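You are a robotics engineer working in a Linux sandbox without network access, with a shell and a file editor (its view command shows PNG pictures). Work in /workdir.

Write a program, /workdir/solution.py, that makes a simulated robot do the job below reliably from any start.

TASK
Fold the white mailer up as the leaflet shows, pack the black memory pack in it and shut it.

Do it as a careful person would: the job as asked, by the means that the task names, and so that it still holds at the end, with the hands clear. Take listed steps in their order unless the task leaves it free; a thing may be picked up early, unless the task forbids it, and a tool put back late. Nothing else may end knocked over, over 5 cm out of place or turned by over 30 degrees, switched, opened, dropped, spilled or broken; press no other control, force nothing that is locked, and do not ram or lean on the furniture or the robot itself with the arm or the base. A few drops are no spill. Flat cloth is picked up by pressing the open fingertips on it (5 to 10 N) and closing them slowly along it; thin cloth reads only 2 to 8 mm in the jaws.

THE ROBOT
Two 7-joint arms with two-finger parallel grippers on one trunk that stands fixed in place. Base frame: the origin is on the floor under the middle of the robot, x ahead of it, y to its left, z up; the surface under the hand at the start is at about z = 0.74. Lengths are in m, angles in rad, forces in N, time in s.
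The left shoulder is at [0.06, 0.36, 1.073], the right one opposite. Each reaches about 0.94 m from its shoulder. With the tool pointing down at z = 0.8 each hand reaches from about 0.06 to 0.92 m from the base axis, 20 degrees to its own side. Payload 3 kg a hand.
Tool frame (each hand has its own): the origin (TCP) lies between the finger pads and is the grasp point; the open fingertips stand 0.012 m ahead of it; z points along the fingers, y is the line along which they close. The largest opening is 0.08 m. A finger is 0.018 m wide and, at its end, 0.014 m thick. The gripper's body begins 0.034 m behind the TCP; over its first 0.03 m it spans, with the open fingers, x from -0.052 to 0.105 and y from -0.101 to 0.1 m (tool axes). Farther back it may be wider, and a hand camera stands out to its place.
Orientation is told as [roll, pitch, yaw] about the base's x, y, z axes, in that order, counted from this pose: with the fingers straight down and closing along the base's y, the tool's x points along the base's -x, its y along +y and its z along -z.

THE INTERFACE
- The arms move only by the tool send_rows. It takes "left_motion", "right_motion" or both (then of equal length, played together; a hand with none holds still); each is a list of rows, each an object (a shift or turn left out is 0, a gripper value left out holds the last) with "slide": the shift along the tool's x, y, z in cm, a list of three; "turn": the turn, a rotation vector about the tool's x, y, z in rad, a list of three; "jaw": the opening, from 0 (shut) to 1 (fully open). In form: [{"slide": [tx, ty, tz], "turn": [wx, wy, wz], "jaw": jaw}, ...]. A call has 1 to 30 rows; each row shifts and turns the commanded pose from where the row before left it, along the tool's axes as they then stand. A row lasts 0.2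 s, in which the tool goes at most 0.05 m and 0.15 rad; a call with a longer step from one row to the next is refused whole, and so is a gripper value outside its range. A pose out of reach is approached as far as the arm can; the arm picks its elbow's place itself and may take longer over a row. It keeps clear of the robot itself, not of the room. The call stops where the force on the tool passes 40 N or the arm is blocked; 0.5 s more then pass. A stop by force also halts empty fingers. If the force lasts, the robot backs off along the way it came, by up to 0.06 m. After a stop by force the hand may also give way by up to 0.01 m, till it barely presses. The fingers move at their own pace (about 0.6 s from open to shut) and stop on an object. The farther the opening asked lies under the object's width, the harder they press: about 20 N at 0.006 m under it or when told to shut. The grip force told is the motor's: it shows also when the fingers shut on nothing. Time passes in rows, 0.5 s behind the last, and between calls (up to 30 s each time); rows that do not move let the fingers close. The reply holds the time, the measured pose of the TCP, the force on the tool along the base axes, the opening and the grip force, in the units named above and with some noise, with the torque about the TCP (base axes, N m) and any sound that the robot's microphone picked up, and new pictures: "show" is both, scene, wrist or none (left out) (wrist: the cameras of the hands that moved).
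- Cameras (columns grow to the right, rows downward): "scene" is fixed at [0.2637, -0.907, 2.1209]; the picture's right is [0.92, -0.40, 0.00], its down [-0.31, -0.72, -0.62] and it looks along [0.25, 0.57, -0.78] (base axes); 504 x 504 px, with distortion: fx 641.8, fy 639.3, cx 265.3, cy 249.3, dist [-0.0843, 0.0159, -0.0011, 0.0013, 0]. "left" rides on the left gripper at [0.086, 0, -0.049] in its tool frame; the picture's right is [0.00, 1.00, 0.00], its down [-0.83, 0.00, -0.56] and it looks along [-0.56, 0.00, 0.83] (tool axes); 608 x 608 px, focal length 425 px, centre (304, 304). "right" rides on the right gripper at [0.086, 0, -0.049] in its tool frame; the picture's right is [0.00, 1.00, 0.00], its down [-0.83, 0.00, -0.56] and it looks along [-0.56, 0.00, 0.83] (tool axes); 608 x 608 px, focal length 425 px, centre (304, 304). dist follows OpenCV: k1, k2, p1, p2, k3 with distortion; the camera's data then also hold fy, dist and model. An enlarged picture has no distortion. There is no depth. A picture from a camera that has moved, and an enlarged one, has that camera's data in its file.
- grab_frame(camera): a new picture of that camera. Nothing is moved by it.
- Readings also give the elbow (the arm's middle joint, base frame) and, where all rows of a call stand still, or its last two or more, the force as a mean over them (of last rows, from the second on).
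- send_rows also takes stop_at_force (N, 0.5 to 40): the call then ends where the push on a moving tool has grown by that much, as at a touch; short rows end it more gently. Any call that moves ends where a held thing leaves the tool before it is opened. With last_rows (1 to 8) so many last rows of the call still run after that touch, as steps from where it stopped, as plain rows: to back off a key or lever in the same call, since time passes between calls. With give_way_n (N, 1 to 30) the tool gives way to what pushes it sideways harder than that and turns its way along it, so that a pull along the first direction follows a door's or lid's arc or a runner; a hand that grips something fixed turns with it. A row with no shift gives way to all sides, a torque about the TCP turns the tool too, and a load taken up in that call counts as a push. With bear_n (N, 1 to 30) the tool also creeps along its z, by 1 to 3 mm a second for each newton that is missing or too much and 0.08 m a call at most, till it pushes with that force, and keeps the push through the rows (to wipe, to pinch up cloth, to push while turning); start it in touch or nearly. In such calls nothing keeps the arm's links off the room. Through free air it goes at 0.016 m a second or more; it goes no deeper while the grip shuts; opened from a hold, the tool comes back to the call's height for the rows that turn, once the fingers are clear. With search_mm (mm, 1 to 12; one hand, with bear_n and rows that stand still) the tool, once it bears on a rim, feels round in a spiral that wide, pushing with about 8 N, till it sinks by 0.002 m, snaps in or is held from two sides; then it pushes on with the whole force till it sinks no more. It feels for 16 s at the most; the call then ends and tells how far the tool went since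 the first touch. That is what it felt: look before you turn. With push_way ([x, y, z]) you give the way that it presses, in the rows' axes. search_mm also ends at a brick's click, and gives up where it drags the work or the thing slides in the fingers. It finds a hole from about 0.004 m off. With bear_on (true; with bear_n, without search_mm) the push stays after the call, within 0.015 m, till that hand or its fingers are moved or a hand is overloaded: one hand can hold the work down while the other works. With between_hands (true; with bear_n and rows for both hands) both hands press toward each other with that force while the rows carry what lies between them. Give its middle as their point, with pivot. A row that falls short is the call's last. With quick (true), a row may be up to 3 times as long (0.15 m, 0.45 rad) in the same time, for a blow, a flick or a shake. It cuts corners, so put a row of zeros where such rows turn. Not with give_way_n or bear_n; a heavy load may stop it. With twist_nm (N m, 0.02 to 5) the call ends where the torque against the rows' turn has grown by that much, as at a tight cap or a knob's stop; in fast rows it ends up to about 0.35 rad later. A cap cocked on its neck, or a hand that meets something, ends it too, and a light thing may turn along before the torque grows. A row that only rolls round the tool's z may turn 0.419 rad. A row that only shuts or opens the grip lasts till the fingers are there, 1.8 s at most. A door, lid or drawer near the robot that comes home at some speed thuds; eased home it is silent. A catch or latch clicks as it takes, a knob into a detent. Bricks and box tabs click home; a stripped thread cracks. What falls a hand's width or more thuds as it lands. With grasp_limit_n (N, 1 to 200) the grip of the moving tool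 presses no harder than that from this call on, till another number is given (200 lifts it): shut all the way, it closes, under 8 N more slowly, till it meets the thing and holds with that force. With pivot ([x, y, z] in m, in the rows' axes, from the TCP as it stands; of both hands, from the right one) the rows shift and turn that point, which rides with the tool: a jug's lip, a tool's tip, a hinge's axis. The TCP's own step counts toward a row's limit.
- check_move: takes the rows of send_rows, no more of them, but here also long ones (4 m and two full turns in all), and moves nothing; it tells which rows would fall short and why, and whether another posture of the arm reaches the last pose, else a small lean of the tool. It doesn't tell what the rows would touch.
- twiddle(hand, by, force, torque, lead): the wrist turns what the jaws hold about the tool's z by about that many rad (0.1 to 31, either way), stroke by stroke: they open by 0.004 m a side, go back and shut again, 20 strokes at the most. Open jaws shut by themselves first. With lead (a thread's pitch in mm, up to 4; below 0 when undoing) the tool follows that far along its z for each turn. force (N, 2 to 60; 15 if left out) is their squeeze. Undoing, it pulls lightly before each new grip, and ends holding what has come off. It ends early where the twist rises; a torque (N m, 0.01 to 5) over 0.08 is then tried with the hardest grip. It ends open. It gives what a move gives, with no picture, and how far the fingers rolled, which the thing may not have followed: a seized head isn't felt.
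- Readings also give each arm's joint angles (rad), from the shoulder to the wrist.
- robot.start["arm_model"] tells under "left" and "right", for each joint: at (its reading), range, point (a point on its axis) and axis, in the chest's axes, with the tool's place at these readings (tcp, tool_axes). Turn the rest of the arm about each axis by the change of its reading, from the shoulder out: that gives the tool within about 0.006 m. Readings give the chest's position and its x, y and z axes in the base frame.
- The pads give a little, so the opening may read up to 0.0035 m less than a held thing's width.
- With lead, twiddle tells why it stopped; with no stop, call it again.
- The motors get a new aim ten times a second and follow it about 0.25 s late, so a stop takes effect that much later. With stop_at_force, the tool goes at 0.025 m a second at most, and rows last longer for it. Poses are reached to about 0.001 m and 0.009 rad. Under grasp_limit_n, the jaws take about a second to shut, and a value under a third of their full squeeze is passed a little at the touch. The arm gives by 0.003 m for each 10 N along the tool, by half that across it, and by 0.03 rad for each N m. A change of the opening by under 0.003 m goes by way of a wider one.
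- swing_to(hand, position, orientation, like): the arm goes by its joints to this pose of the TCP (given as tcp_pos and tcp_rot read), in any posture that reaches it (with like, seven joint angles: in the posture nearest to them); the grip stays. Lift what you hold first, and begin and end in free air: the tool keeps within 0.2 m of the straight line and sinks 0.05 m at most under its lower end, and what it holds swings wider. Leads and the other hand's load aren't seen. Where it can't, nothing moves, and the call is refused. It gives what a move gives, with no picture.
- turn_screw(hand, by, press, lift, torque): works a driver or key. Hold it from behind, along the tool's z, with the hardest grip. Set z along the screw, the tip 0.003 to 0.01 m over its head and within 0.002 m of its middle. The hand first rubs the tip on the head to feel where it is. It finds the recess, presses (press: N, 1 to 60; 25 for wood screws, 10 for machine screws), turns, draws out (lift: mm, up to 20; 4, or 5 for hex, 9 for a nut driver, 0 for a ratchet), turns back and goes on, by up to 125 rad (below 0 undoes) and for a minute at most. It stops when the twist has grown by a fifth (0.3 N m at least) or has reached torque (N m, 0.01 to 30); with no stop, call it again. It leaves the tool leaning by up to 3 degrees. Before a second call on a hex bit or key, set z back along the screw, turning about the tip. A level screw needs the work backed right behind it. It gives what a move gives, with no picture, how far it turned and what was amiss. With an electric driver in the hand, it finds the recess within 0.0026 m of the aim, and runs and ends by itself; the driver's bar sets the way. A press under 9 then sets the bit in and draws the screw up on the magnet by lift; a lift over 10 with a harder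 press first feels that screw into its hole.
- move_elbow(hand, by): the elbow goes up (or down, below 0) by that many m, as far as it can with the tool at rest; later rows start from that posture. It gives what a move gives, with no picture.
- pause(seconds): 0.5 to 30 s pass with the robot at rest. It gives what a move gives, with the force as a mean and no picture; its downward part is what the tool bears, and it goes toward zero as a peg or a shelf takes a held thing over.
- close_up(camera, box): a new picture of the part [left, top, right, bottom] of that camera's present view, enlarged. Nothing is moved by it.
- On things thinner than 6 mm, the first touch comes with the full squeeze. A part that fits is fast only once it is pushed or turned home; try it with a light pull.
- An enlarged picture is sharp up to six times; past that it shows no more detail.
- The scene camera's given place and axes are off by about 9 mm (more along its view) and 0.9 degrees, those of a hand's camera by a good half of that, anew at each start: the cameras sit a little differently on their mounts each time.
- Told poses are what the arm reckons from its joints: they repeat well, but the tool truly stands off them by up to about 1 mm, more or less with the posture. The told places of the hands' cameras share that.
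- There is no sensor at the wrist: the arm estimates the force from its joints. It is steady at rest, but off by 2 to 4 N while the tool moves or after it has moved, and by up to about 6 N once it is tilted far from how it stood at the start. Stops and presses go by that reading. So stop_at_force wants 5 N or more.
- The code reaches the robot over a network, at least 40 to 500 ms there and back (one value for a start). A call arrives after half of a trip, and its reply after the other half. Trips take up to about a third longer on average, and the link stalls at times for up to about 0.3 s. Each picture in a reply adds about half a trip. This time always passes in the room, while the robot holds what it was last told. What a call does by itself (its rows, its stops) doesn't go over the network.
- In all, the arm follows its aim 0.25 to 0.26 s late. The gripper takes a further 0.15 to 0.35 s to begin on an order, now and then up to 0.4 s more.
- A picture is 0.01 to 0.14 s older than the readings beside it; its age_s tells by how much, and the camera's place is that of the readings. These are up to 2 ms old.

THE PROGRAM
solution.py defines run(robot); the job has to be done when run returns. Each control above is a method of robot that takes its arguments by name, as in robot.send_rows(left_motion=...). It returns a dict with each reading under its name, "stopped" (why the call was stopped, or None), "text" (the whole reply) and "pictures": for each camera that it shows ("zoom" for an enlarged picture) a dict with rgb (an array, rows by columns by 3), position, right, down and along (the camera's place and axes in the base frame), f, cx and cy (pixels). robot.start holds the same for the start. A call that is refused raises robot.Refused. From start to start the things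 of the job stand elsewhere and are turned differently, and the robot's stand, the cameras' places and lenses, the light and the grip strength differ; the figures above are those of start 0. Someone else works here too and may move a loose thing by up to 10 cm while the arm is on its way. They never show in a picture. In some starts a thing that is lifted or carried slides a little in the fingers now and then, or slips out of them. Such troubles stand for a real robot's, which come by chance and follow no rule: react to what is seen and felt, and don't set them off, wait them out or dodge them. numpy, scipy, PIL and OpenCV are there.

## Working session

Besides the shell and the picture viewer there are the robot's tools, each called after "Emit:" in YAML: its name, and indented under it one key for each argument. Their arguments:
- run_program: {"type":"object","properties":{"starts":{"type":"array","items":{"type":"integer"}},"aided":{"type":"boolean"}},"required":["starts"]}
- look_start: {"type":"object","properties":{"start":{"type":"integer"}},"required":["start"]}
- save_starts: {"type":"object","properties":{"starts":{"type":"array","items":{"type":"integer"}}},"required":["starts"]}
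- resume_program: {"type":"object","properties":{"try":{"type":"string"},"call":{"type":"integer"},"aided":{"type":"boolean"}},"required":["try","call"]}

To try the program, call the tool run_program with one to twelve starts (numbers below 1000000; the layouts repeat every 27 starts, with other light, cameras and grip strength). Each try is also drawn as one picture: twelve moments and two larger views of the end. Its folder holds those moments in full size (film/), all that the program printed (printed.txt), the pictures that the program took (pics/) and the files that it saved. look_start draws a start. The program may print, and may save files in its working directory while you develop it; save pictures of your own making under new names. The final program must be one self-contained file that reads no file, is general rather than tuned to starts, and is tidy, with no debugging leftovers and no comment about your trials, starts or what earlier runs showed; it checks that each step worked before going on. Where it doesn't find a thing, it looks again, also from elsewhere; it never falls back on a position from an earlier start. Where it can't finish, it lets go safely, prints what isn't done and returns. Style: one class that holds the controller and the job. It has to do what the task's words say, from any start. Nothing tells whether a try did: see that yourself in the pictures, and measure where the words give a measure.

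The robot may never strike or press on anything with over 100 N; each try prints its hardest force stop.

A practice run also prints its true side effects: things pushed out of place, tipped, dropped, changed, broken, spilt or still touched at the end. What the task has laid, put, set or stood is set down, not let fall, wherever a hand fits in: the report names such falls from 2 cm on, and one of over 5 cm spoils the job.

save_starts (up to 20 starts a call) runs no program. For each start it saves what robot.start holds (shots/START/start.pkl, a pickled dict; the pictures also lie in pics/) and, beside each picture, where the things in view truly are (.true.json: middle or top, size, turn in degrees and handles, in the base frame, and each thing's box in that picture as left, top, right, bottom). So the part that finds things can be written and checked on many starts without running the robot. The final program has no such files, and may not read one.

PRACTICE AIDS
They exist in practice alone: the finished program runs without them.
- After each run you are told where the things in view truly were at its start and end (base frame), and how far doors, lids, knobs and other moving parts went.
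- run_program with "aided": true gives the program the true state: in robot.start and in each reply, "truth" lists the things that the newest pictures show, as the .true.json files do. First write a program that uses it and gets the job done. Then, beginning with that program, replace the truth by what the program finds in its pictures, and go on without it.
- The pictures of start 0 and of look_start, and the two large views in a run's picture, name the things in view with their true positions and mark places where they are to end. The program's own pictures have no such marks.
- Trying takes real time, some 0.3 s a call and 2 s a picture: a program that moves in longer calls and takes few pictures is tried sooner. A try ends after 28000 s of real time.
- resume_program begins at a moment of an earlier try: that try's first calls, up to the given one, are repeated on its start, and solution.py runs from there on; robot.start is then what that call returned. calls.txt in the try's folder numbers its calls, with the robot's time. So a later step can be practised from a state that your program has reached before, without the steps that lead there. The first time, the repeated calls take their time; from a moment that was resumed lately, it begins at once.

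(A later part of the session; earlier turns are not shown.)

View /workdir/v/a.png

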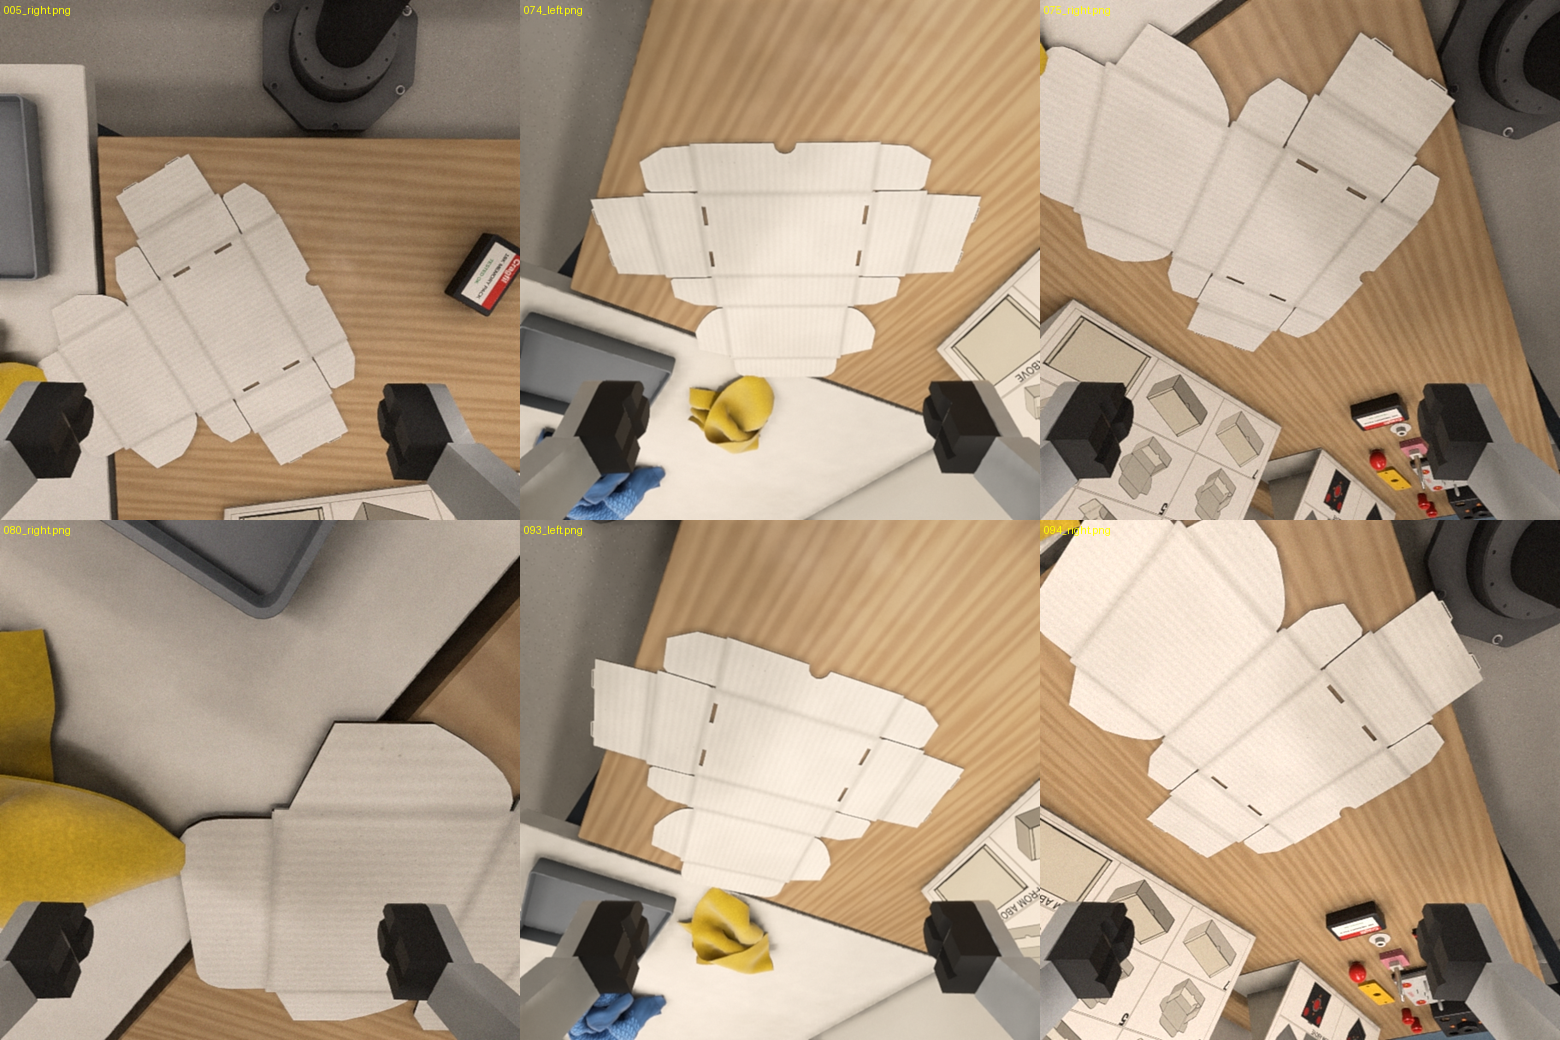

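```bash
cd /workdir && cat src/3place.py
```

```text
    # ------------------------------------------------------------------ finding things

    def overview(self):
        """Views of the near and the far half of the table from both hands."""
        self.swing({name: [self.raised(name, 260)] for name in HANDS}, dict.fromkeys(HANDS, 80))
        views = []
        for x, tilt in ((520, 8), (740, 28)):
            self.swing({name: [self.viewpoint((x, y, TABLE), 180, tilt, 450)] for name, y in zip(HANDS, (150, -230))})
            views += self.look(*HANDS)
        return views

    def calibrate(self):
        """Find from views all round the flat blank where it lies and how each camera sits on its hand.
        What the left arm then tells differently from the right one is kept as its offset."""
        middle = carried(on_table(*self.place), (0, 78, 0))
        places = {}
        for name, other, stations, target in (
                ('right', 'left', ((190, 30), (270, 22), (350, 5)), middle),
                ('left', 'right', ((150, 22), (90, 30), (20, 5)), (min(middle[0], 590), max(middle[1], -190), TABLE))):
            views = []
            self.swing({other: [self.raised(other, 260), self.standby(other)]}, {other: 80})
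            self.straighten(other)
            for azimuth, tilt in stations:
                self.swing({name: [self.raised(name, 260), self.viewpoint(target, azimuth, tilt, 370)]}, {name: 80})
                views += self.look(name)
            places[name], _, self.mounts = self.fit(views, self.place, calibrate=True, reaches=(24, 16, 10, 6, 4, 3, 3))
            if min(self.share([view], places[name], self.folds) for view in views) < 0.6:
                return False
        self.place = places['right']
        offset = np.r_[(self.place - places['left'])[:2], 0]
        if np.linalg.norm(offset) > 6:
            return False
        self.offsets['left'] += offset
        self.aims['left'] = shifted(self.aims['left'], *offset)
        return True

    def survey(self):
        """Find the flat blank and choose where to work on it."""
        for _ in range(4):
            views = self.overview()
            place = self.find_blank(views)
            if place is not None:
                self.place = self.fit(views, place)[0]
                if self.calibrate():
                    if self.site is None:
                        self.choose_site(views)
                    return
        raise RuntimeError('the flat mailer was not found')

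    def choose_site(self, views):
        """The work site: clear of the table's right end and of what stands at the back, with the bottom
        panel well on the table."""
        maps = [self.from_above(view) for view in views]
        x, y = np.moveaxis(maps[0][0], 2, 0)
        wood = cv2.morphologyEx(np.any([m[2] for m in maps], axis=0).astype(np.uint8), cv2.MORPH_OPEN, np.ones((3, 3)))
        count, labels, stats, _ = cv2.connectedComponentsWithStats(wood)
        table = np.isin(labels, [label for label in range(1, count) if stats[label, cv2.CC_STAT_AREA] > 800])
        self.table_edge = x[table.sum(axis=1) > 20, 0].min()
        middle = y[0, table.sum(axis=0) > 15].min() + 255
        white = np.any([m[3] for m in maps], axis=0) & (wood == 0)
        count, labels, stats, _ = cv2.connectedComponentsWithStats(
            cv2.morphologyEx(white.astype(np.uint8), cv2.MORPH_OPEN, np.ones((3, 3))))
        standing = np.isin(labels, [label for label in range(1, count) if stats[label, cv2.CC_STAT_AREA] > 300])
        u, v, _ = np.moveaxis(carried(np.linalg.inv(on_table(*self.place)), np.dstack([x, y, x * 0])), 2, 0)
        standing &= ~((np.abs(u) < 220) & (np.abs(v - 78) < 200) & ((np.abs(u) < 155) | (np.abs(v) < 70)))
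        standing &= (x > self.table_edge + 350) & (np.abs(y - middle - 10) < 240)
        self.site = np.array([max(min(550, x[standing].min(initial=1000) - 255), self.table_edge + 85), middle])
        self.lid_room = max(x[standing & (y < middle - 140)].min(initial=1000) - 305, self.table_edge + 85)

    def inspect(self, states=({},), free=()):
        """Look at the mailer from both sides; take its place and the likeliest of these states of its folds."""
        for azimuth, tilt in ((120, 38), (95, 38), (75, 45)):
            target = (np.clip(self.place[0], 500, 570), max(self.place[1], -215), TABLE + 40)
            self.swing({name: [self.raised(name, 250), self.viewpoint(target, sign * azimuth, tilt, 380)]
                        for name, sign in zip(HANDS, (1, -1))}, dict.fromkeys(HANDS, 80))
            for name in HANDS:
                self.straighten(name)
            views = self.look(*HANDS)
            for guess in (None, *states):
                place, folds = self.recognise(views, self.place if guess is None else self.search(views, guess), states, free)
                if self.share(views, place, folds) > 0.6:
                    self.place, self.folds = place, folds
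                    return
        raise RuntimeError('the mailer was lost from sight')

    def confirm_place(self):
        """A last look before the hands touch: has the mailer been moved meanwhile?
        A doubt leads to a full inspection, which the next such look doesn't overrule."""
        views = self.look(*HANDS)
        place = self.fit(views, self.place, reaches=(14, 10, 7, 5))[0]
        right, wrong = self.support(views, place, self.folds, 5, unhidden=False)
        moved = wrong > max(0.4 * right, 12) or (right > 40 and np.linalg.norm((place - self.place)[:2]) > 5)
        self.doubted = moved and not self.doubted
        if self.doubted:
            raise RuntimeError('the mailer is not where it was')

    def locate_pack(self):
        for x, y, azimuth in ((560, 280, 160), (460, 250, 180), (700, 220, 180), (560, 120, 110), (560, 400, 180)):
            self.swing({'right': [self.raised('right', 250), self.standby('right')]})
            target = (max(x, self.table_edge + 100), self.site[1] + y, TABLE)
            self.swing({'left': [self.raised('left', 250), self.viewpoint(target, azimuth, 12, 380)]}, {'left': 80})
            pack = self.find_pack(self.look('left'))
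            if pack is not None:
                return pack
        raise RuntimeError('the memory pack was not found')

    # ------------------------------------------------------------------ the pack

    def holds_pack(self):
        return 46 < self.opening('left') < 57

    def pick_pack(self, pack):
        """The left hand takes the pack across its width, toward the end on the camera's side."""
        def over(height):
            camera = wrap(pack[2] - 165, 180) + 165
            return hand((pack[0] + 14 * cos(camera), pack[1] + 14 * sin(camera), TABLE + height), camera)

        for _ in range(4):
            self.swing({'left': [self.raised('left', 170), over(170), over(75)]}, {'left': 80})
            seen = self.find_pack(self.look('left'))
            if seen is None:
                seen = self.locate_pack()
            moved, pack = np.linalg.norm((seen - pack)[:2]) > 12 or abs(wrap(seen[2] - pack[2], 180)) > 12, seen
            if not moved:
                self.swing({'left': [over(45)]}, {'left': 70})
                if self.follow({'left': [over(13)]}, step=5, stop_at_force=9):
                    self.follow({'left': [over(13)] * 5}, {'left': 0})
                    if self.holds_pack():
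                        return
                self.follow({'left': [self.aims['left']] * 3 + [self.raised('left', 60)]}, {'left': 76}, step=20)
        raise RuntimeError('the memory pack could not be picked up')

    def set_pack_down(self, pose):
        """Lower the pack till it stands, with the tool near this pose, and let go."""
        self.follow({'left': [shifted(pose, z=8)]}, step=20)
        self.follow({'left': [shifted(pose, z=-8)]}, step=2, stop_at_force=6)
        self.follow({'left': [self.aims['left']] * 4}, {'left': 68})
        self.follow({'left': [shifted(self.aims['left'], z=60)]}, step=25)

    def park_pack(self):
        """Set the pack aside if it lies where the mailer and the hands need room."""
        spot = self.site + (70, 330)
        for _ in range(4):
            pack = self.locate_pack()
            if pack[1] - max(26, 44 * abs(sin(pack[2])) + 26 * abs(cos(pack[2]))) > spot[1] - 36:
                return
            self.pick_pack(pack)
            down = hand((spot[0] - 14, spot[1], TABLE + 13), 180)
            if self.swing({'left': [self.raised('left', 42), shifted(down, z=17)]}, carrying=True) and self.holds_pack():
                self.set_pack_down(down)
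        raise RuntimeError('the memory pack could not be set aside')

    def put_pack_in(self):
        def over(height, v=-10):
            return hand((0, v, height), -90)

        self.pick_pack(self.locate_pack())
        name = self.hand_of('A')
        if (self.swing({name: [self.raised(name, 45)]}, carrying=True)
                and self.travel('A', shifted(over(45), 190, -25), shifted(over(90), 150, -25), over(90, -25), over(76), carrying=True)
                and self.holds_pack()):
            self.set_pack_down(self.in_room(over(13 + CARD)))
            self.go('A', over(130, -30), step=25)

    # ------------------------------------------------------------------ turning the flat blank

    def way_to(self, goal):
        """Places from here to the goal, such that the blank does most of its turn about its own middle."""
        turn = wrap(goal[2] - self.place[2])
        share = np.linspace(0, 1, 41)[:, None]
        yaws = self.place[2] + turn * share
        to_middle = 78 * np.c_[-sin(yaws), cos(yaws)]
        middles = goal[:2] + to_middle[-1] * np.clip(1 - abs(turn) * (1 - share) / 40, 0, 1)
        middles += (self.place[:2] + to_middle[0] - middles[0]) * np.clip(1 - share * max(1, abs(turn) / 35), 0, 1)
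        return np.c_[middles - to_middle, yaws]

    def cage_plan(self, goal):
        """The way of the blank toward the goal, as far as the hands can take it side by side, and the inside
        corner of its outline for each of them. A turn goes by the left if they get farther so."""
        options = []
        for aside in (0, 45) if abs(wrap(goal[2] - self.place[2])) > 6 else (0,):
            places = self.way_to(goal + (0, aside, 0))
            for pair in CORNER_PAIRS + tuple(pair[::-1] for pair in CORNER_PAIRS):
                left, right = (np.array([carried(on_table(*place), (*np.multiply(corner, 1.08), 0))[:2] for place in places])
                               for corner in pair)
                margin = np.min([780 - np.linalg.norm(left - (60, 360), axis=1), left[:, 0] - 320,
                                 780 - np.linalg.norm(right - (60, -360), axis=1), right[:, 0] - 320,
                                 (left - right)[:, 1] - 175, 85 - np.abs(places[:, 2] - places[0, 2])], axis=0)
                count = int(np.cumprod(margin >= 0).sum())
                if count > 2:
                    options.append(((count - aside / 15, margin[:count].min()), places[:count], dict(zip(HANDS, pair))))
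        return max(options, key=lambda option: option[0], default=(None, None, None))[1:]

    def turn_blank(self, places, corners):
        """Cage the blank between two shut fingertips and slide it through these places."""
        nearest = {name: min(carried(on_table(*place), (*corners[name], 0))[0] for place in places) for name in HANDS}
        quarters = {name: round(wrap(outward * (165 if nearest[name] > 430 else 95) - places[:, 2].mean()) / 90)
                    for name, outward in zip(HANDS, (1, -1))}

        def fingers(stations, gap, z):
            paths = {}
            for name, (u, v) in corners.items():
                half = np.add((11.5, CORNER) if quarters[name] % 2 else (CORNER, 11.5), gap)
                pose = hand((u + np.sign(u) * half[0], v + np.sign(v) * half[1], z), 90 * quarters[name])
                overhang = nearest[name] < self.table_edge + 15
                paths[name] = [shifted(on_table(*place) @ pose, z=0.7 * overhang) for place in stations]
            return paths

        self.side = 1
        self.swing({name: [self.raised(name, 220), shifted(path[0], z=110), path[0]]
                    for name, path in fingers(places[:1], 9, 70).items()}, dict.fromkeys(HANDS, 80))
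        self.confirm_place()
        self.follow(fingers(places[:1], 9, 12), dict.fromkeys(HANDS, 0), step=12)
        self.follow(fingers(places[:1], 9, 1.1), step=4)
        self.follow(fingers(places[:1], 0.7, 1.1), step=3)
        self.follow(fingers(places, 0.7, 1.1), step=12, turn=4)
        self.place = places[-1]
        self.follow(fingers(places[-1:], 5, 2), step=3)
        self.follow(fingers(places[-1:], 5, 60), step=25)

    def drag_blank(self, goal):
        """Where no cage is in reach: drag the blank a little way under the nearer hand's fingertips."""
        self.side = 1 if self.place[1] < 0 else -1
        way = goal[:2] - self.place[:2]
        way *= min(1, 90 / max(np.linalg.norm(way), 1))
        touch = np.linalg.inv(on_table(*self.place)) @ hand((*self.place[:2], TABLE + CARD), 180)
        touch = np.diag([self.side, 1, 1, 1.0]) @ touch @ np.diag([1, self.side, 1, 1.0])
        self.swing({self.hand_of('B'): [self.raised(self.hand_of('B'), 250), self.standby(self.hand_of('B'))]})
        self.travel('A', shifted(touch, z=120), shifted(touch, z=30), jaw=80)
        self.press('A', touch, 8)
        name = self.hand_of('A')
        self.follow({name: [shifted(self.aims[name], *way)]}, step=3)
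        self.follow({name: [self.raised(name, 60)]}, step=20)

    def is_at(self, goal):
        return np.linalg.norm(self.place[:2] - goal[:2]) < 20 and abs(wrap(self.place[2] - goal[2])) < 5

    def lay_out(self):
        """Bring the flat blank to the work site, with the lid to the right."""
        goal = np.r_[self.site, YAW_FRONT]
        for attempt in range(12):
            if self.is_at(goal) and attempt and not self.calibrate():
                self.survey()
            if self.is_at(goal):
                return
            try:
                places, corners = self.cage_plan(goal)
                if corners:
                    self.turn_blank(places, corners)
                else:
                    self.drag_blank(goal)
                self.inspect()
            except RuntimeError as trouble:
                print(f'Turning the blank: {trouble}.')
                self.let_go()
                self.survey()
        raise RuntimeError('the flat mailer could not be brought to the work site')
```

```bash
cd /workdir && cat src/0head.py && cat src/5job.py | tail -150 && ls
```

```text
"""Fold the white mailer up, pack the black memory pack in it and shut it.

Lengths are in mm and angles in degrees. The mailer's frame has its origin under the middle of the
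bottom panel, u along the long side, v toward the lid and z up. One hand works (A) while the other
holds (B). The steps are written for a right-hand worker; with side = -1 they run mirrored.
"""
import re

import cv2
import numpy as np
from scipy.spatial.transform import Rotation

TABLE = 740.0
CARD = 3.0
TIP = 12.1
CORNER = 8.7
CAMERA = (86, 0, -49)
FINGERS_DOWN = np.diag([-1.0, 1.0, -1.0])
PACK_HEIGHT = 26.0
CELL = 4.0
HANDS = ('left', 'right')
YAW_FRONT, YAW_BACK, YAW_SIDES, YAW_LID = -168, -135, -90, -180
CORNER_PAIRS = (((146.3, 54), (-146.3, -54)), ((146.3, -54), (-146.3, 54)),
                ((146.3, -54), (-82.5, 213)), ((-146.3, -54), (82.5, 213)))


def sin(a):
    return np.sin(np.radians(a))


def cos(a):
    return np.cos(np.radians(a))


def wrap(a, period=360):
    return (a + period / 2) % period - period / 2


def heading(v):
    return np.degrees(np.arctan2(v[1], v[0]))


def turned(vector):
    """Rotation matrix of a rotation vector in degrees."""
    return cv2.Rodrigues(np.radians(np.array(vector, float)))[0]


def twist(pose):
    """Rotation vector of a pose, in degrees."""
    return Rotation.from_matrix(pose[:3, :3]).as_rotvec(degrees=True)


def frame(point, rotation):
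    pose = np.eye(4)
    pose[:3, :3], pose[:3, 3] = rotation, point
    return pose


def shifted(pose, x=0, y=0, z=0):
    return frame((x, y, z), np.eye(3)) @ pose


def on_table(x, y, yaw):
    return frame((x, y, TABLE), turned((0, 0, yaw)))


def carried(pose, points):
    return np.asarray(points, float) @ pose[:3, :3].T + pose[:3, 3]


def hand(point, camera, lean_u=0, lean_v=0, at=(0, 0, TIP)):
    """Tool pose with its point `at` on `point`, its camera side toward the heading `camera`
    and its top leaning toward +u and +v."""
    rotation = turned((-lean_v, lean_u, 0)) @ turned((0, 0, camera - 180)) @ FINGERS_DOWN
    return frame(np.array(point, float) - rotation @ np.array(at, float), rotation)


def tips(first, second, lean=0):
    """Tool pose with one corner of each fingertip on a point, leaning toward the camera side."""
    first, second = np.array(first, float), np.array(second, float)
    y = (second - first) / np.linalg.norm(second - first)
    z = y * y[2] - (0, 0, 1)
    z /= np.linalg.norm(z)
    rotation = np.c_[np.cross(y, z), y, z] @ turned((0, -lean, 0))
    return frame((first + second) / 2 - rotation @ (-CORNER, 0, TIP), rotation)


def die_cut():
    """The flat mailer: panel -> (parent, point on its crease, way out from the crease, outline).
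    Panels at +u are marked +, those at -u are marked -."""
    def rectangle(u0, u1, v0, v1):
        return np.array([(u0, v0), (u1, v0), (u1, v1), (u0, v1)], float)

    ear = np.array([(90, 59.5), (139, 59.5), (142.7, 63.5), (142.7, 92), (117.5, 106), (90, 107.7)])
    wing = np.array([(82, 112.5), (89, 113.2), (96.2, 117), (104.5, 124.2), (111.8, 133.2), (116.8, 141),
                     (126, 158.2), (126, 197.5), (82.8, 213)])
    tuck = np.array([(77.2, 219.2)] + [(56.2 + 21 * cos(a), 245 + 21 * sin(a)) for a in range(0, 91, 18)])
    inner = np.array([(153.2, -54), (205, -51), (205, 51), (153.2, 54)])
    panels = {
        'bottom': (None, None, None, rectangle(-93.2, 93.2, -56.5, 56.5)),
        'front': ('bottom', (0, -56.5), (0, -1), rectangle(-90.5, 90.5, -109.5, -56.5)),
        'back': ('bottom', (0, 56.5), (0, 1), rectangle(-90.5, 90.5, 56.5, 109.6)),
        'lid': ('back', (0, 109.6), (0, 1), rectangle(-82.5, 82.5, 109.6, 219.2)),
        'tuck': ('lid', (0, 219.2), (0, 1), np.r_[tuck, tuck[::-1] * (-1, 1)])}
    for mark, s in (('+', 1), ('-', -1)):
        for name, parent, u, outline in (
                ('front ear', 'front', 90, ear * (1, -1)),
                ('back ear', 'back', 90, ear),
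                ('outer', 'bottom', 93.2, rectangle(93.2, 146.3, -58.2, 58.2)),
                ('top', 'outer+', 146.3, rectangle(146.3, 153.2, -54, 54)),
                ('inner', 'top+', 153.2, inner),
                ('wing', 'lid', 82, wing)):
            panels[name + mark] = (parent.replace('+', mark), (s * u, 0), (s, 0), outline * (s, 1))
    return panels


def within(outline, points, margin=0.0):
    """Which of the points lie within the convex hull of an outline."""
    hull = cv2.convexHull(outline.astype(np.float32))[:, 0]
    along = np.roll(hull, -1, axis=0) - hull
    inward = np.c_[-along[:, 1], along[:, 0]] / np.linalg.norm(along, axis=1)[:, None]
    return (points @ inward.T - (hull * inward).sum(axis=1) > -margin).all(axis=-1)


def rims():
    """Points round all panels: the panel's number, the flat place, the way out, and whether the card is cut there."""
    numbers, points, ways = [], [], []
    for number, (*_, outline) in enumerate(PANELS.values()):
        sense = np.sign(cv2.contourArea(outline.astype(np.float32), True))
        for a, b in zip(outline, np.roll(outline, -1, axis=0)):
            length = np.linalg.norm(b - a)
            count = int(length // 4.5)
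            numbers += [number] * count
            points += [a + (b - a) * (i + 0.5) / count for i in range(count)]
            ways += [(b - a)[::-1] * (sense, -sense) / length] * count
    numbers, points, ways = np.array(numbers), np.array(points), np.array(ways)
    joined = [within(outline, points + 0.3 * ways) & (numbers != number) & ('wing' not in name or np.abs(points[:, 0]) < 83)
              for number, (name, (*_, outline)) in enumerate(PANELS.items())]
    return numbers, points, ways, ~np.any(joined, axis=0)


PANELS = die_cut()
RIM_PANEL, RIM_POINT, RIM_WAY, RIM_CUT = rims()


class MailerJob:

    # ------------------------------------------------------------------ the job

    def let_go(self):
        """Set down what is carried, loosen the grips and draw the hands out along their fingers, the worker first."""
        for role in 'AB':
            name = self.hand_of(role)
            if self.aims[name][2, 3] > TABLE + 230:
                continue
            try:
                if name == 'left' and self.holds_pack() and self.read['left_finger_force'] > 5:
                    self.follow({name: [shifted(self.aims[name], z=TABLE + 8 - self.aims[name][2, 3])]},
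                                step=4, stop_at_force=6)
                self.grip(role, min(self.opening(name) + 20, 80))
                self.follow({name: [self.aims[name] @ frame((0, 0, -70), np.eye(3))]}, step=10)
                self.swing({name: [shifted(self.raised(name, 120), y=50 if name == 'left' else -50), self.standby(name)]})
                self.straighten(name)
            except RuntimeError as trouble:
                print(f'Drawing the {name} hand back: {trouble}.')

    def achieve(self, what, side, action, done, states=(), free=()):
        """Do a step, look at the result and repeat the step if it did not work."""
        for _ in range(4):
            self.side, before = side, dict(self.folds)
            try:
                action()
            except RuntimeError as trouble:
                print(f'{what}: {trouble}.')
                self.let_go()
            self.inspect([{}, *states] + [before] * (before != self.folds), free)
            if done():
                return
        raise RuntimeError(f'{what} did not work')

    def bring_to(self, yaw):
        goal = np.r_[self.site, yaw]
        if yaw == YAW_BACK:
            goal[0] = min(goal[0], self.lid_room)
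        if yaw == YAW_LID:
            goal[0] = max(goal[0], self.table_edge + 105)
        if not self.is_at(goal):
            self.achieve('Turning the mailer', 1, lambda: self.slide_to(goal), lambda: self.is_at(goal))

    def pack_is_in(self):
        self.swing({'right': [self.standby('right')]})
        self.swing({'left': [self.viewpoint((*self.place[:2], TABLE), 150, 22, 340)]})
        pack = self.find_pack(self.look('left'), CARD)
        return pack is not None and np.linalg.norm(pack[:2] - self.place[:2]) < 45

    def make_walls_and_ears(self):
        self.achieve('Raising the front wall', -1, self.raise_front_wall,
                     lambda: self.folds['front'] > 72, [{'front': 45}], ['front'])
        self.bring_to(YAW_BACK)
        self.achieve('Raising the back wall', 1, self.raise_back_wall,
                     lambda: self.folds['back'] > 72, [{'back': 45}], ['back'])
        self.bring_to(YAW_SIDES)
        for side, mark in ((1, '+'), (-1, '-')):
            ears = ['front ear' + mark, 'back ear' + mark]
            self.achieve('Folding the ears in', side, self.fold_ears,
                         lambda: min(self.folds[ear] for ear in ears) > 77, [{ear: 0} for ear in ears], ears)

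    def make_side(self, side, mark):
        outer, top, _ = wall = ['outer' + mark, 'top' + mark, 'inner' + mark]
        self.bring_to(YAW_SIDES)
        if self.folds[outer] < 25:
            self.achieve('Raising a side flap', side, self.raise_side_flap, lambda: self.folds[outer] > 25, [], [outer])
        self.achieve('Building a side wall', side, self.build_side_wall,
                     lambda: self.folds[outer] > 82 and self.folds[top] > 60 and self.clicks >= 2,
                     [dict(zip(wall, angles)) for angles in ((41, 0, 0), (45, 42, 62), (90, 90, 90))], [outer])

    def pack_and_shut(self):
        self.bring_to(YAW_SIDES)
        self.achieve('Putting the pack in', -1, self.put_pack_in, self.pack_is_in)
        self.inspect()
        for side, wing in ((1, 'wing+'), (-1, 'wing-')):
            self.achieve('Folding a wing in', side, self.fold_wing, lambda: self.folds[wing] > 75, [{wing: 50}], [wing])
        self.bring_to(YAW_LID)
        self.achieve('Shutting the lid', -1, self.close_up, lambda: self.folds['lid'] > 85,
                     [{'lid': 55, 'tuck': 60}, {'lid': 58, 'tuck': 0}], ['lid'])

    def work(self):
        self.survey()
        self.park_pack()
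        self.lay_out()
        self.make_walls_and_ears()
        self.make_side(-1, '-')
        self.make_side(1, '+')
        self.pack_and_shut()

    def run(self):
        try:
            self.work()
            print('The mailer is folded, packed and shut.')
        except Exception as trouble:
            print(f'The job is not done: {trouble}.')
        self.let_go()


def run(robot):
    MailerJob(robot).run()
addstate.py
arm.py
ck
ct.py
dev.py
dry.txt
dv.py
e1.py
e1.txt
e10.py
e10b.py
e2.py
e2.txt
e3.py
e3.txt
e4.py
e4.txt
e5.py
e6.py
e7.py
e8.py
e9.py
e9r.py
ed.py
ex
final_v1.py
final_v2.py
k2.txt
k3.txt
k4.txt
k4a.out
k4b.out
kin.py
last.sh
lay.py
lg.sh
lib0.py
lib1.py
lib1_ok1.py
mk.sh
mont.py
mrun.py
msim.py
ov.py
ov2.py
pics
plan_t.py
pt.py
pv.py
rect.py
runs
scan.py
seq.py
shots
solution.py
src
src_old1
src_old2
src_old3
start0
statelist.txt
steps.py
steps_ok1.py
t1.py
topv.py
v
vt.py
```

```bash
cd /workdir && ls runs | tail -8; ls runs/053* | head -20; cat src/1ctl.py
```

```text
052_start282
052_start285
052_start286
052_start287
053_start288
053_start289
053_start292
053_start312
runs/053_start288:
calls.txt
film
film.png
pics
printed.txt
solution.py

runs/053_start289:
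calls.txt
film
film.png
pics
printed.txt
solution.py

runs/053_start292:
calls.txt
film
film.png
    """The two-arm controller, the seeing and the job."""

    def __init__(self, robot):
        self.robot = robot
        self.read = dict(robot.start)
        self.mounts = {name: np.zeros(6) for name in HANDS}
        self.offsets = {name: np.zeros(3) for name in HANDS}
        self.aims = {name: self.measured(name) for name in HANDS}
        self.place = np.zeros(3)
        self.folds = dict.fromkeys(PANELS, 0.0)
        self.site = None
        self.table_edge = None
        self.lid_room = None
        self.side = 1
        self.clicks = 0
        self.doubted = False
        self.deadline = self.read['clock'] + 2400

    # ------------------------------------------------------------------ moving, in the base frame

    def measured(self, name):
        rotation = Rotation.from_euler('xyz', self.read[name + '_tcp_rot']).as_matrix() @ FINGERS_DOWN
        return frame(np.array(self.read[name + '_tcp_pos']) * 1000 + self.offsets[name], rotation)

    def opening(self, name):
        return self.read[name + '_opening'] * 1000

    def call(self, control, **arguments):
        if self.read['clock'] > self.deadline:
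            self.deadline += 600
            raise TimeoutError('it takes too long')
        try:
            reply = getattr(self.robot, control)(**arguments)
        except self.robot.Refused as refusal:
            raise RuntimeError(f'a move was refused: {refusal}') from None
        self.read.update(reply)
        self.clicks += sum(line.count('click') for line in reply['text'].split('\n') if 'heard' in line)
        return reply

    def wait(self, seconds):
        self.call('pause', seconds=seconds)

    def send(self, poses, jaws, **options):
        """One call that leads the hands through these poses, a row for each."""
        motions = {}
        for name, path in poses.items():
            motions[name + '_motion'] = rows = []
            for start, end in zip([self.aims[name], *path], path):
                move = np.linalg.inv(start) @ end
                rows.append({'slide': (move[:3, 3] / 10).tolist(), 'turn': np.radians(twist(move)).tolist()})
                if jaws.get(name) is not None:
                    rows[-1]['jaw'] = float(jaws[name]) / 80
        reply = self.call('send_rows', **motions, **options)
        short = 'out of reach' in reply['text']
        for name, path in poses.items():
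            self.aims[name] = self.measured(name) if reply['stopped'] or short else path[-1]
        return reply['stopped'], short

    def follow(self, paths, jaws=None, step=40, turn=7, carrying=False, tries=6, **options):
        """Lead the hands through their poses together, by rows of at most `step` mm and `turn` degrees.
        Tells whether they got there: a touch asked for, or losing what is carried, ends it early.
        After a mere jolt, the holder bears on again and the move goes on."""
        dense = {name: [self.aims[name]] for name in paths}
        for i in range(max(map(len, paths.values()))):
            legs = {name: (dense[name][-1], np.linalg.inv(dense[name][-1]) @ path[min(i, len(path) - 1)])
                    for name, path in paths.items()}
            count = int(np.ceil(max(max(np.linalg.norm(move[:3, 3]) / step, np.linalg.norm(twist(move)) / turn, 1) - 1e-6
                                    for _, move in legs.values())))
            for name, (start, move) in legs.items():
                dense[name] += [start @ frame(move[:3, 3] * share, turned(twist(move) * share))
                                for share in np.arange(1, count + 1) / count]
        for first in range(1, len(next(iter(dense.values()))), 30):
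            still = {name: (self.aims[name], self.read[name + '_force'][2]) for name in HANDS if name not in paths}
            stopped, short = self.send({name: path[first:first + 30] for name, path in dense.items()}, jaws or {}, **options)
            if short:
                raise RuntimeError('a pose was out of reach')
            if not stopped:
                continue
            for name, (aim, push) in still.items():
                if np.linalg.norm((aim - self.measured(name))[:3, 3]) > 1.5 and self.read[name + '_force'][2] < push - 4:
                    self.aims[name] = self.measured(name)
                    self.follow({name: [aim]}, step=3, tries=2)
            force = re.search(r'passed its limit\D*(\d+)', stopped)
            if not force and ('stop_at_force' in options or carrying):
                return False
            if tries == 0 or 'blocked' in stopped or (force and int(force.group(1)) > 40):
                raise RuntimeError(f'a move was stopped: {stopped}')
            done = first + int(re.search(r'row (\d+)', stopped + ' row 1').group(1)) - 1
            rest = {name: path[done:] for name, path in dense.items()}
            return self.follow(rest, jaws, step, turn, carrying, tries - 1, **options)
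        return True

    @staticmethod
    def lean_and_roll(name, pose):
        """Place, lean and roll of a pose. The roll is counted so that it never passes the wrist's stop."""
        top = -pose[:3, 2]
        axis = np.cross((0, 0, 1), top)
        lean = axis / max(np.linalg.norm(axis), 1e-9) * np.degrees(np.arccos(np.clip(top[2], -1, 1)))
        mirror = 1 if name == 'right' else -1
        stop = heading((pose[0, 3] - 60, mirror * pose[1, 3] + 360)) + 45
        roll = mirror * heading(turned(-lean) @ pose[:3, 0])
        return np.r_[pose[:3, 3], lean, mirror * ((roll - stop) % 360 + stop)]

    def swing(self, paths, jaws=None, carrying=False):
        """Travel through free air, rolling the wrists round their free side."""
        length = max(map(len, paths.values()))
        stations = {name: np.array([self.lean_and_roll(name, pose)
                                    for pose in [self.aims[name], *path, *[path[-1]] * (length - len(path))]])
                    for name, path in paths.items()}
        dense = {name: [] for name in paths}
        for i in range(length):
            legs = [path[i + 1] - path[i] for path in stations.values()]
            count = int(np.ceil(max(max(np.linalg.norm(leg[:3]) / 45, np.linalg.norm(leg[3:]) / 7.5, 1) for leg in legs)))
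            for name, path in stations.items():
                dense[name] += [frame(q[:3], turned(q[3:6]) @ turned((0, 0, q[6] - 180)) @ FINGERS_DOWN)
                                for q in np.linspace(path[i], path[i + 1], count + 1)[1:]]
        return self.follow(dense, jaws, step=48, turn=8.4, carrying=carrying)

    def straighten(self, name):
        """In free air: bring an elbow that has wandered back over the line from shoulder to hand."""
        angles = self.read[name + '_joint angles']
        if abs(angles[2]) > 0.2:
            pose = shifted(self.aims[name], *-self.offsets[name])
            wrist = carried(pose, (0, 0, -210))
            azimuth = np.radians(heading((wrist[0] - 60, 360 + wrist[1] * (1 if name == 'right' else -1))))
            self.call('swing_to', hand=name, position=(pose[:3, 3] / 1000).tolist(),
                      orientation=Rotation.from_matrix(pose[:3, :3] @ FINGERS_DOWN).as_euler('xyz').tolist(),
                      like=[azimuth, 0.1, 0, angles[3], 0, angles[5], angles[6]])

    def raised(self, name, height):
        pose = self.aims[name]
        return shifted(pose, z=max(0, TABLE + height - pose[2, 3]))

    def standby(self, name):
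        """Where a hand waits, well to its own side of the work."""
        middle = self.place[1] if self.site is None else self.site[1]
        if name == 'left':
            return hand((470, middle + 360, TABLE + 260), 160)
        return hand((470, max(middle - 330, -560), TABLE + 260), 200)

    # ------------------------------------------------------------------ moving, in the mailer's frame

    def hand_of(self, role):
        return 'right' if (role == 'A') == (self.side > 0) else 'left'

    def in_room(self, pose):
        return on_table(*self.place) @ np.diag([self.side, 1, 1, 1.0]) @ pose @ np.diag([1, self.side, 1, 1.0])

    def aim(self, role):
        pose = np.linalg.inv(on_table(*self.place)) @ self.aims[self.hand_of(role)]
        return np.diag([self.side, 1, 1, 1.0]) @ pose @ np.diag([1, self.side, 1, 1.0])

    def force(self, role):
        return np.array(self.read[self.hand_of(role) + '_force']) @ on_table(*self.place)[:3, :3] * (self.side, 1, 1)

    def go(self, role, *poses, jaw=None, **options):
        name = self.hand_of(role)
        return self.follow({name: [self.in_room(pose) for pose in poses]}, {name: jaw}, **options)

    def travel(self, role, *poses, jaw=None, carrying=False):
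        name = self.hand_of(role)
        return self.swing({name: [self.in_room(pose) for pose in poses]}, {name: jaw}, carrying)

    def grip(self, role, jaw, rows=4):
        self.go(role, *[self.aim(role)] * rows, jaw=jaw, grasp_limit_n=200)

    def press(self, role, pose, newtons):
        """Come down on a touching pose and bear on it with no sideways load."""
        self.go(role, shifted(pose, z=3), step=20)
        free = self.force(role)
        self.go(role, shifted(pose, z=-0.29 * newtons), step=2)
        for _ in range(2):
            x, y, z = self.force(role) - free
            self.go(role, shifted(self.aim(role), x / 5, y / 5, (z - newtons) / 2.6), step=2)
```

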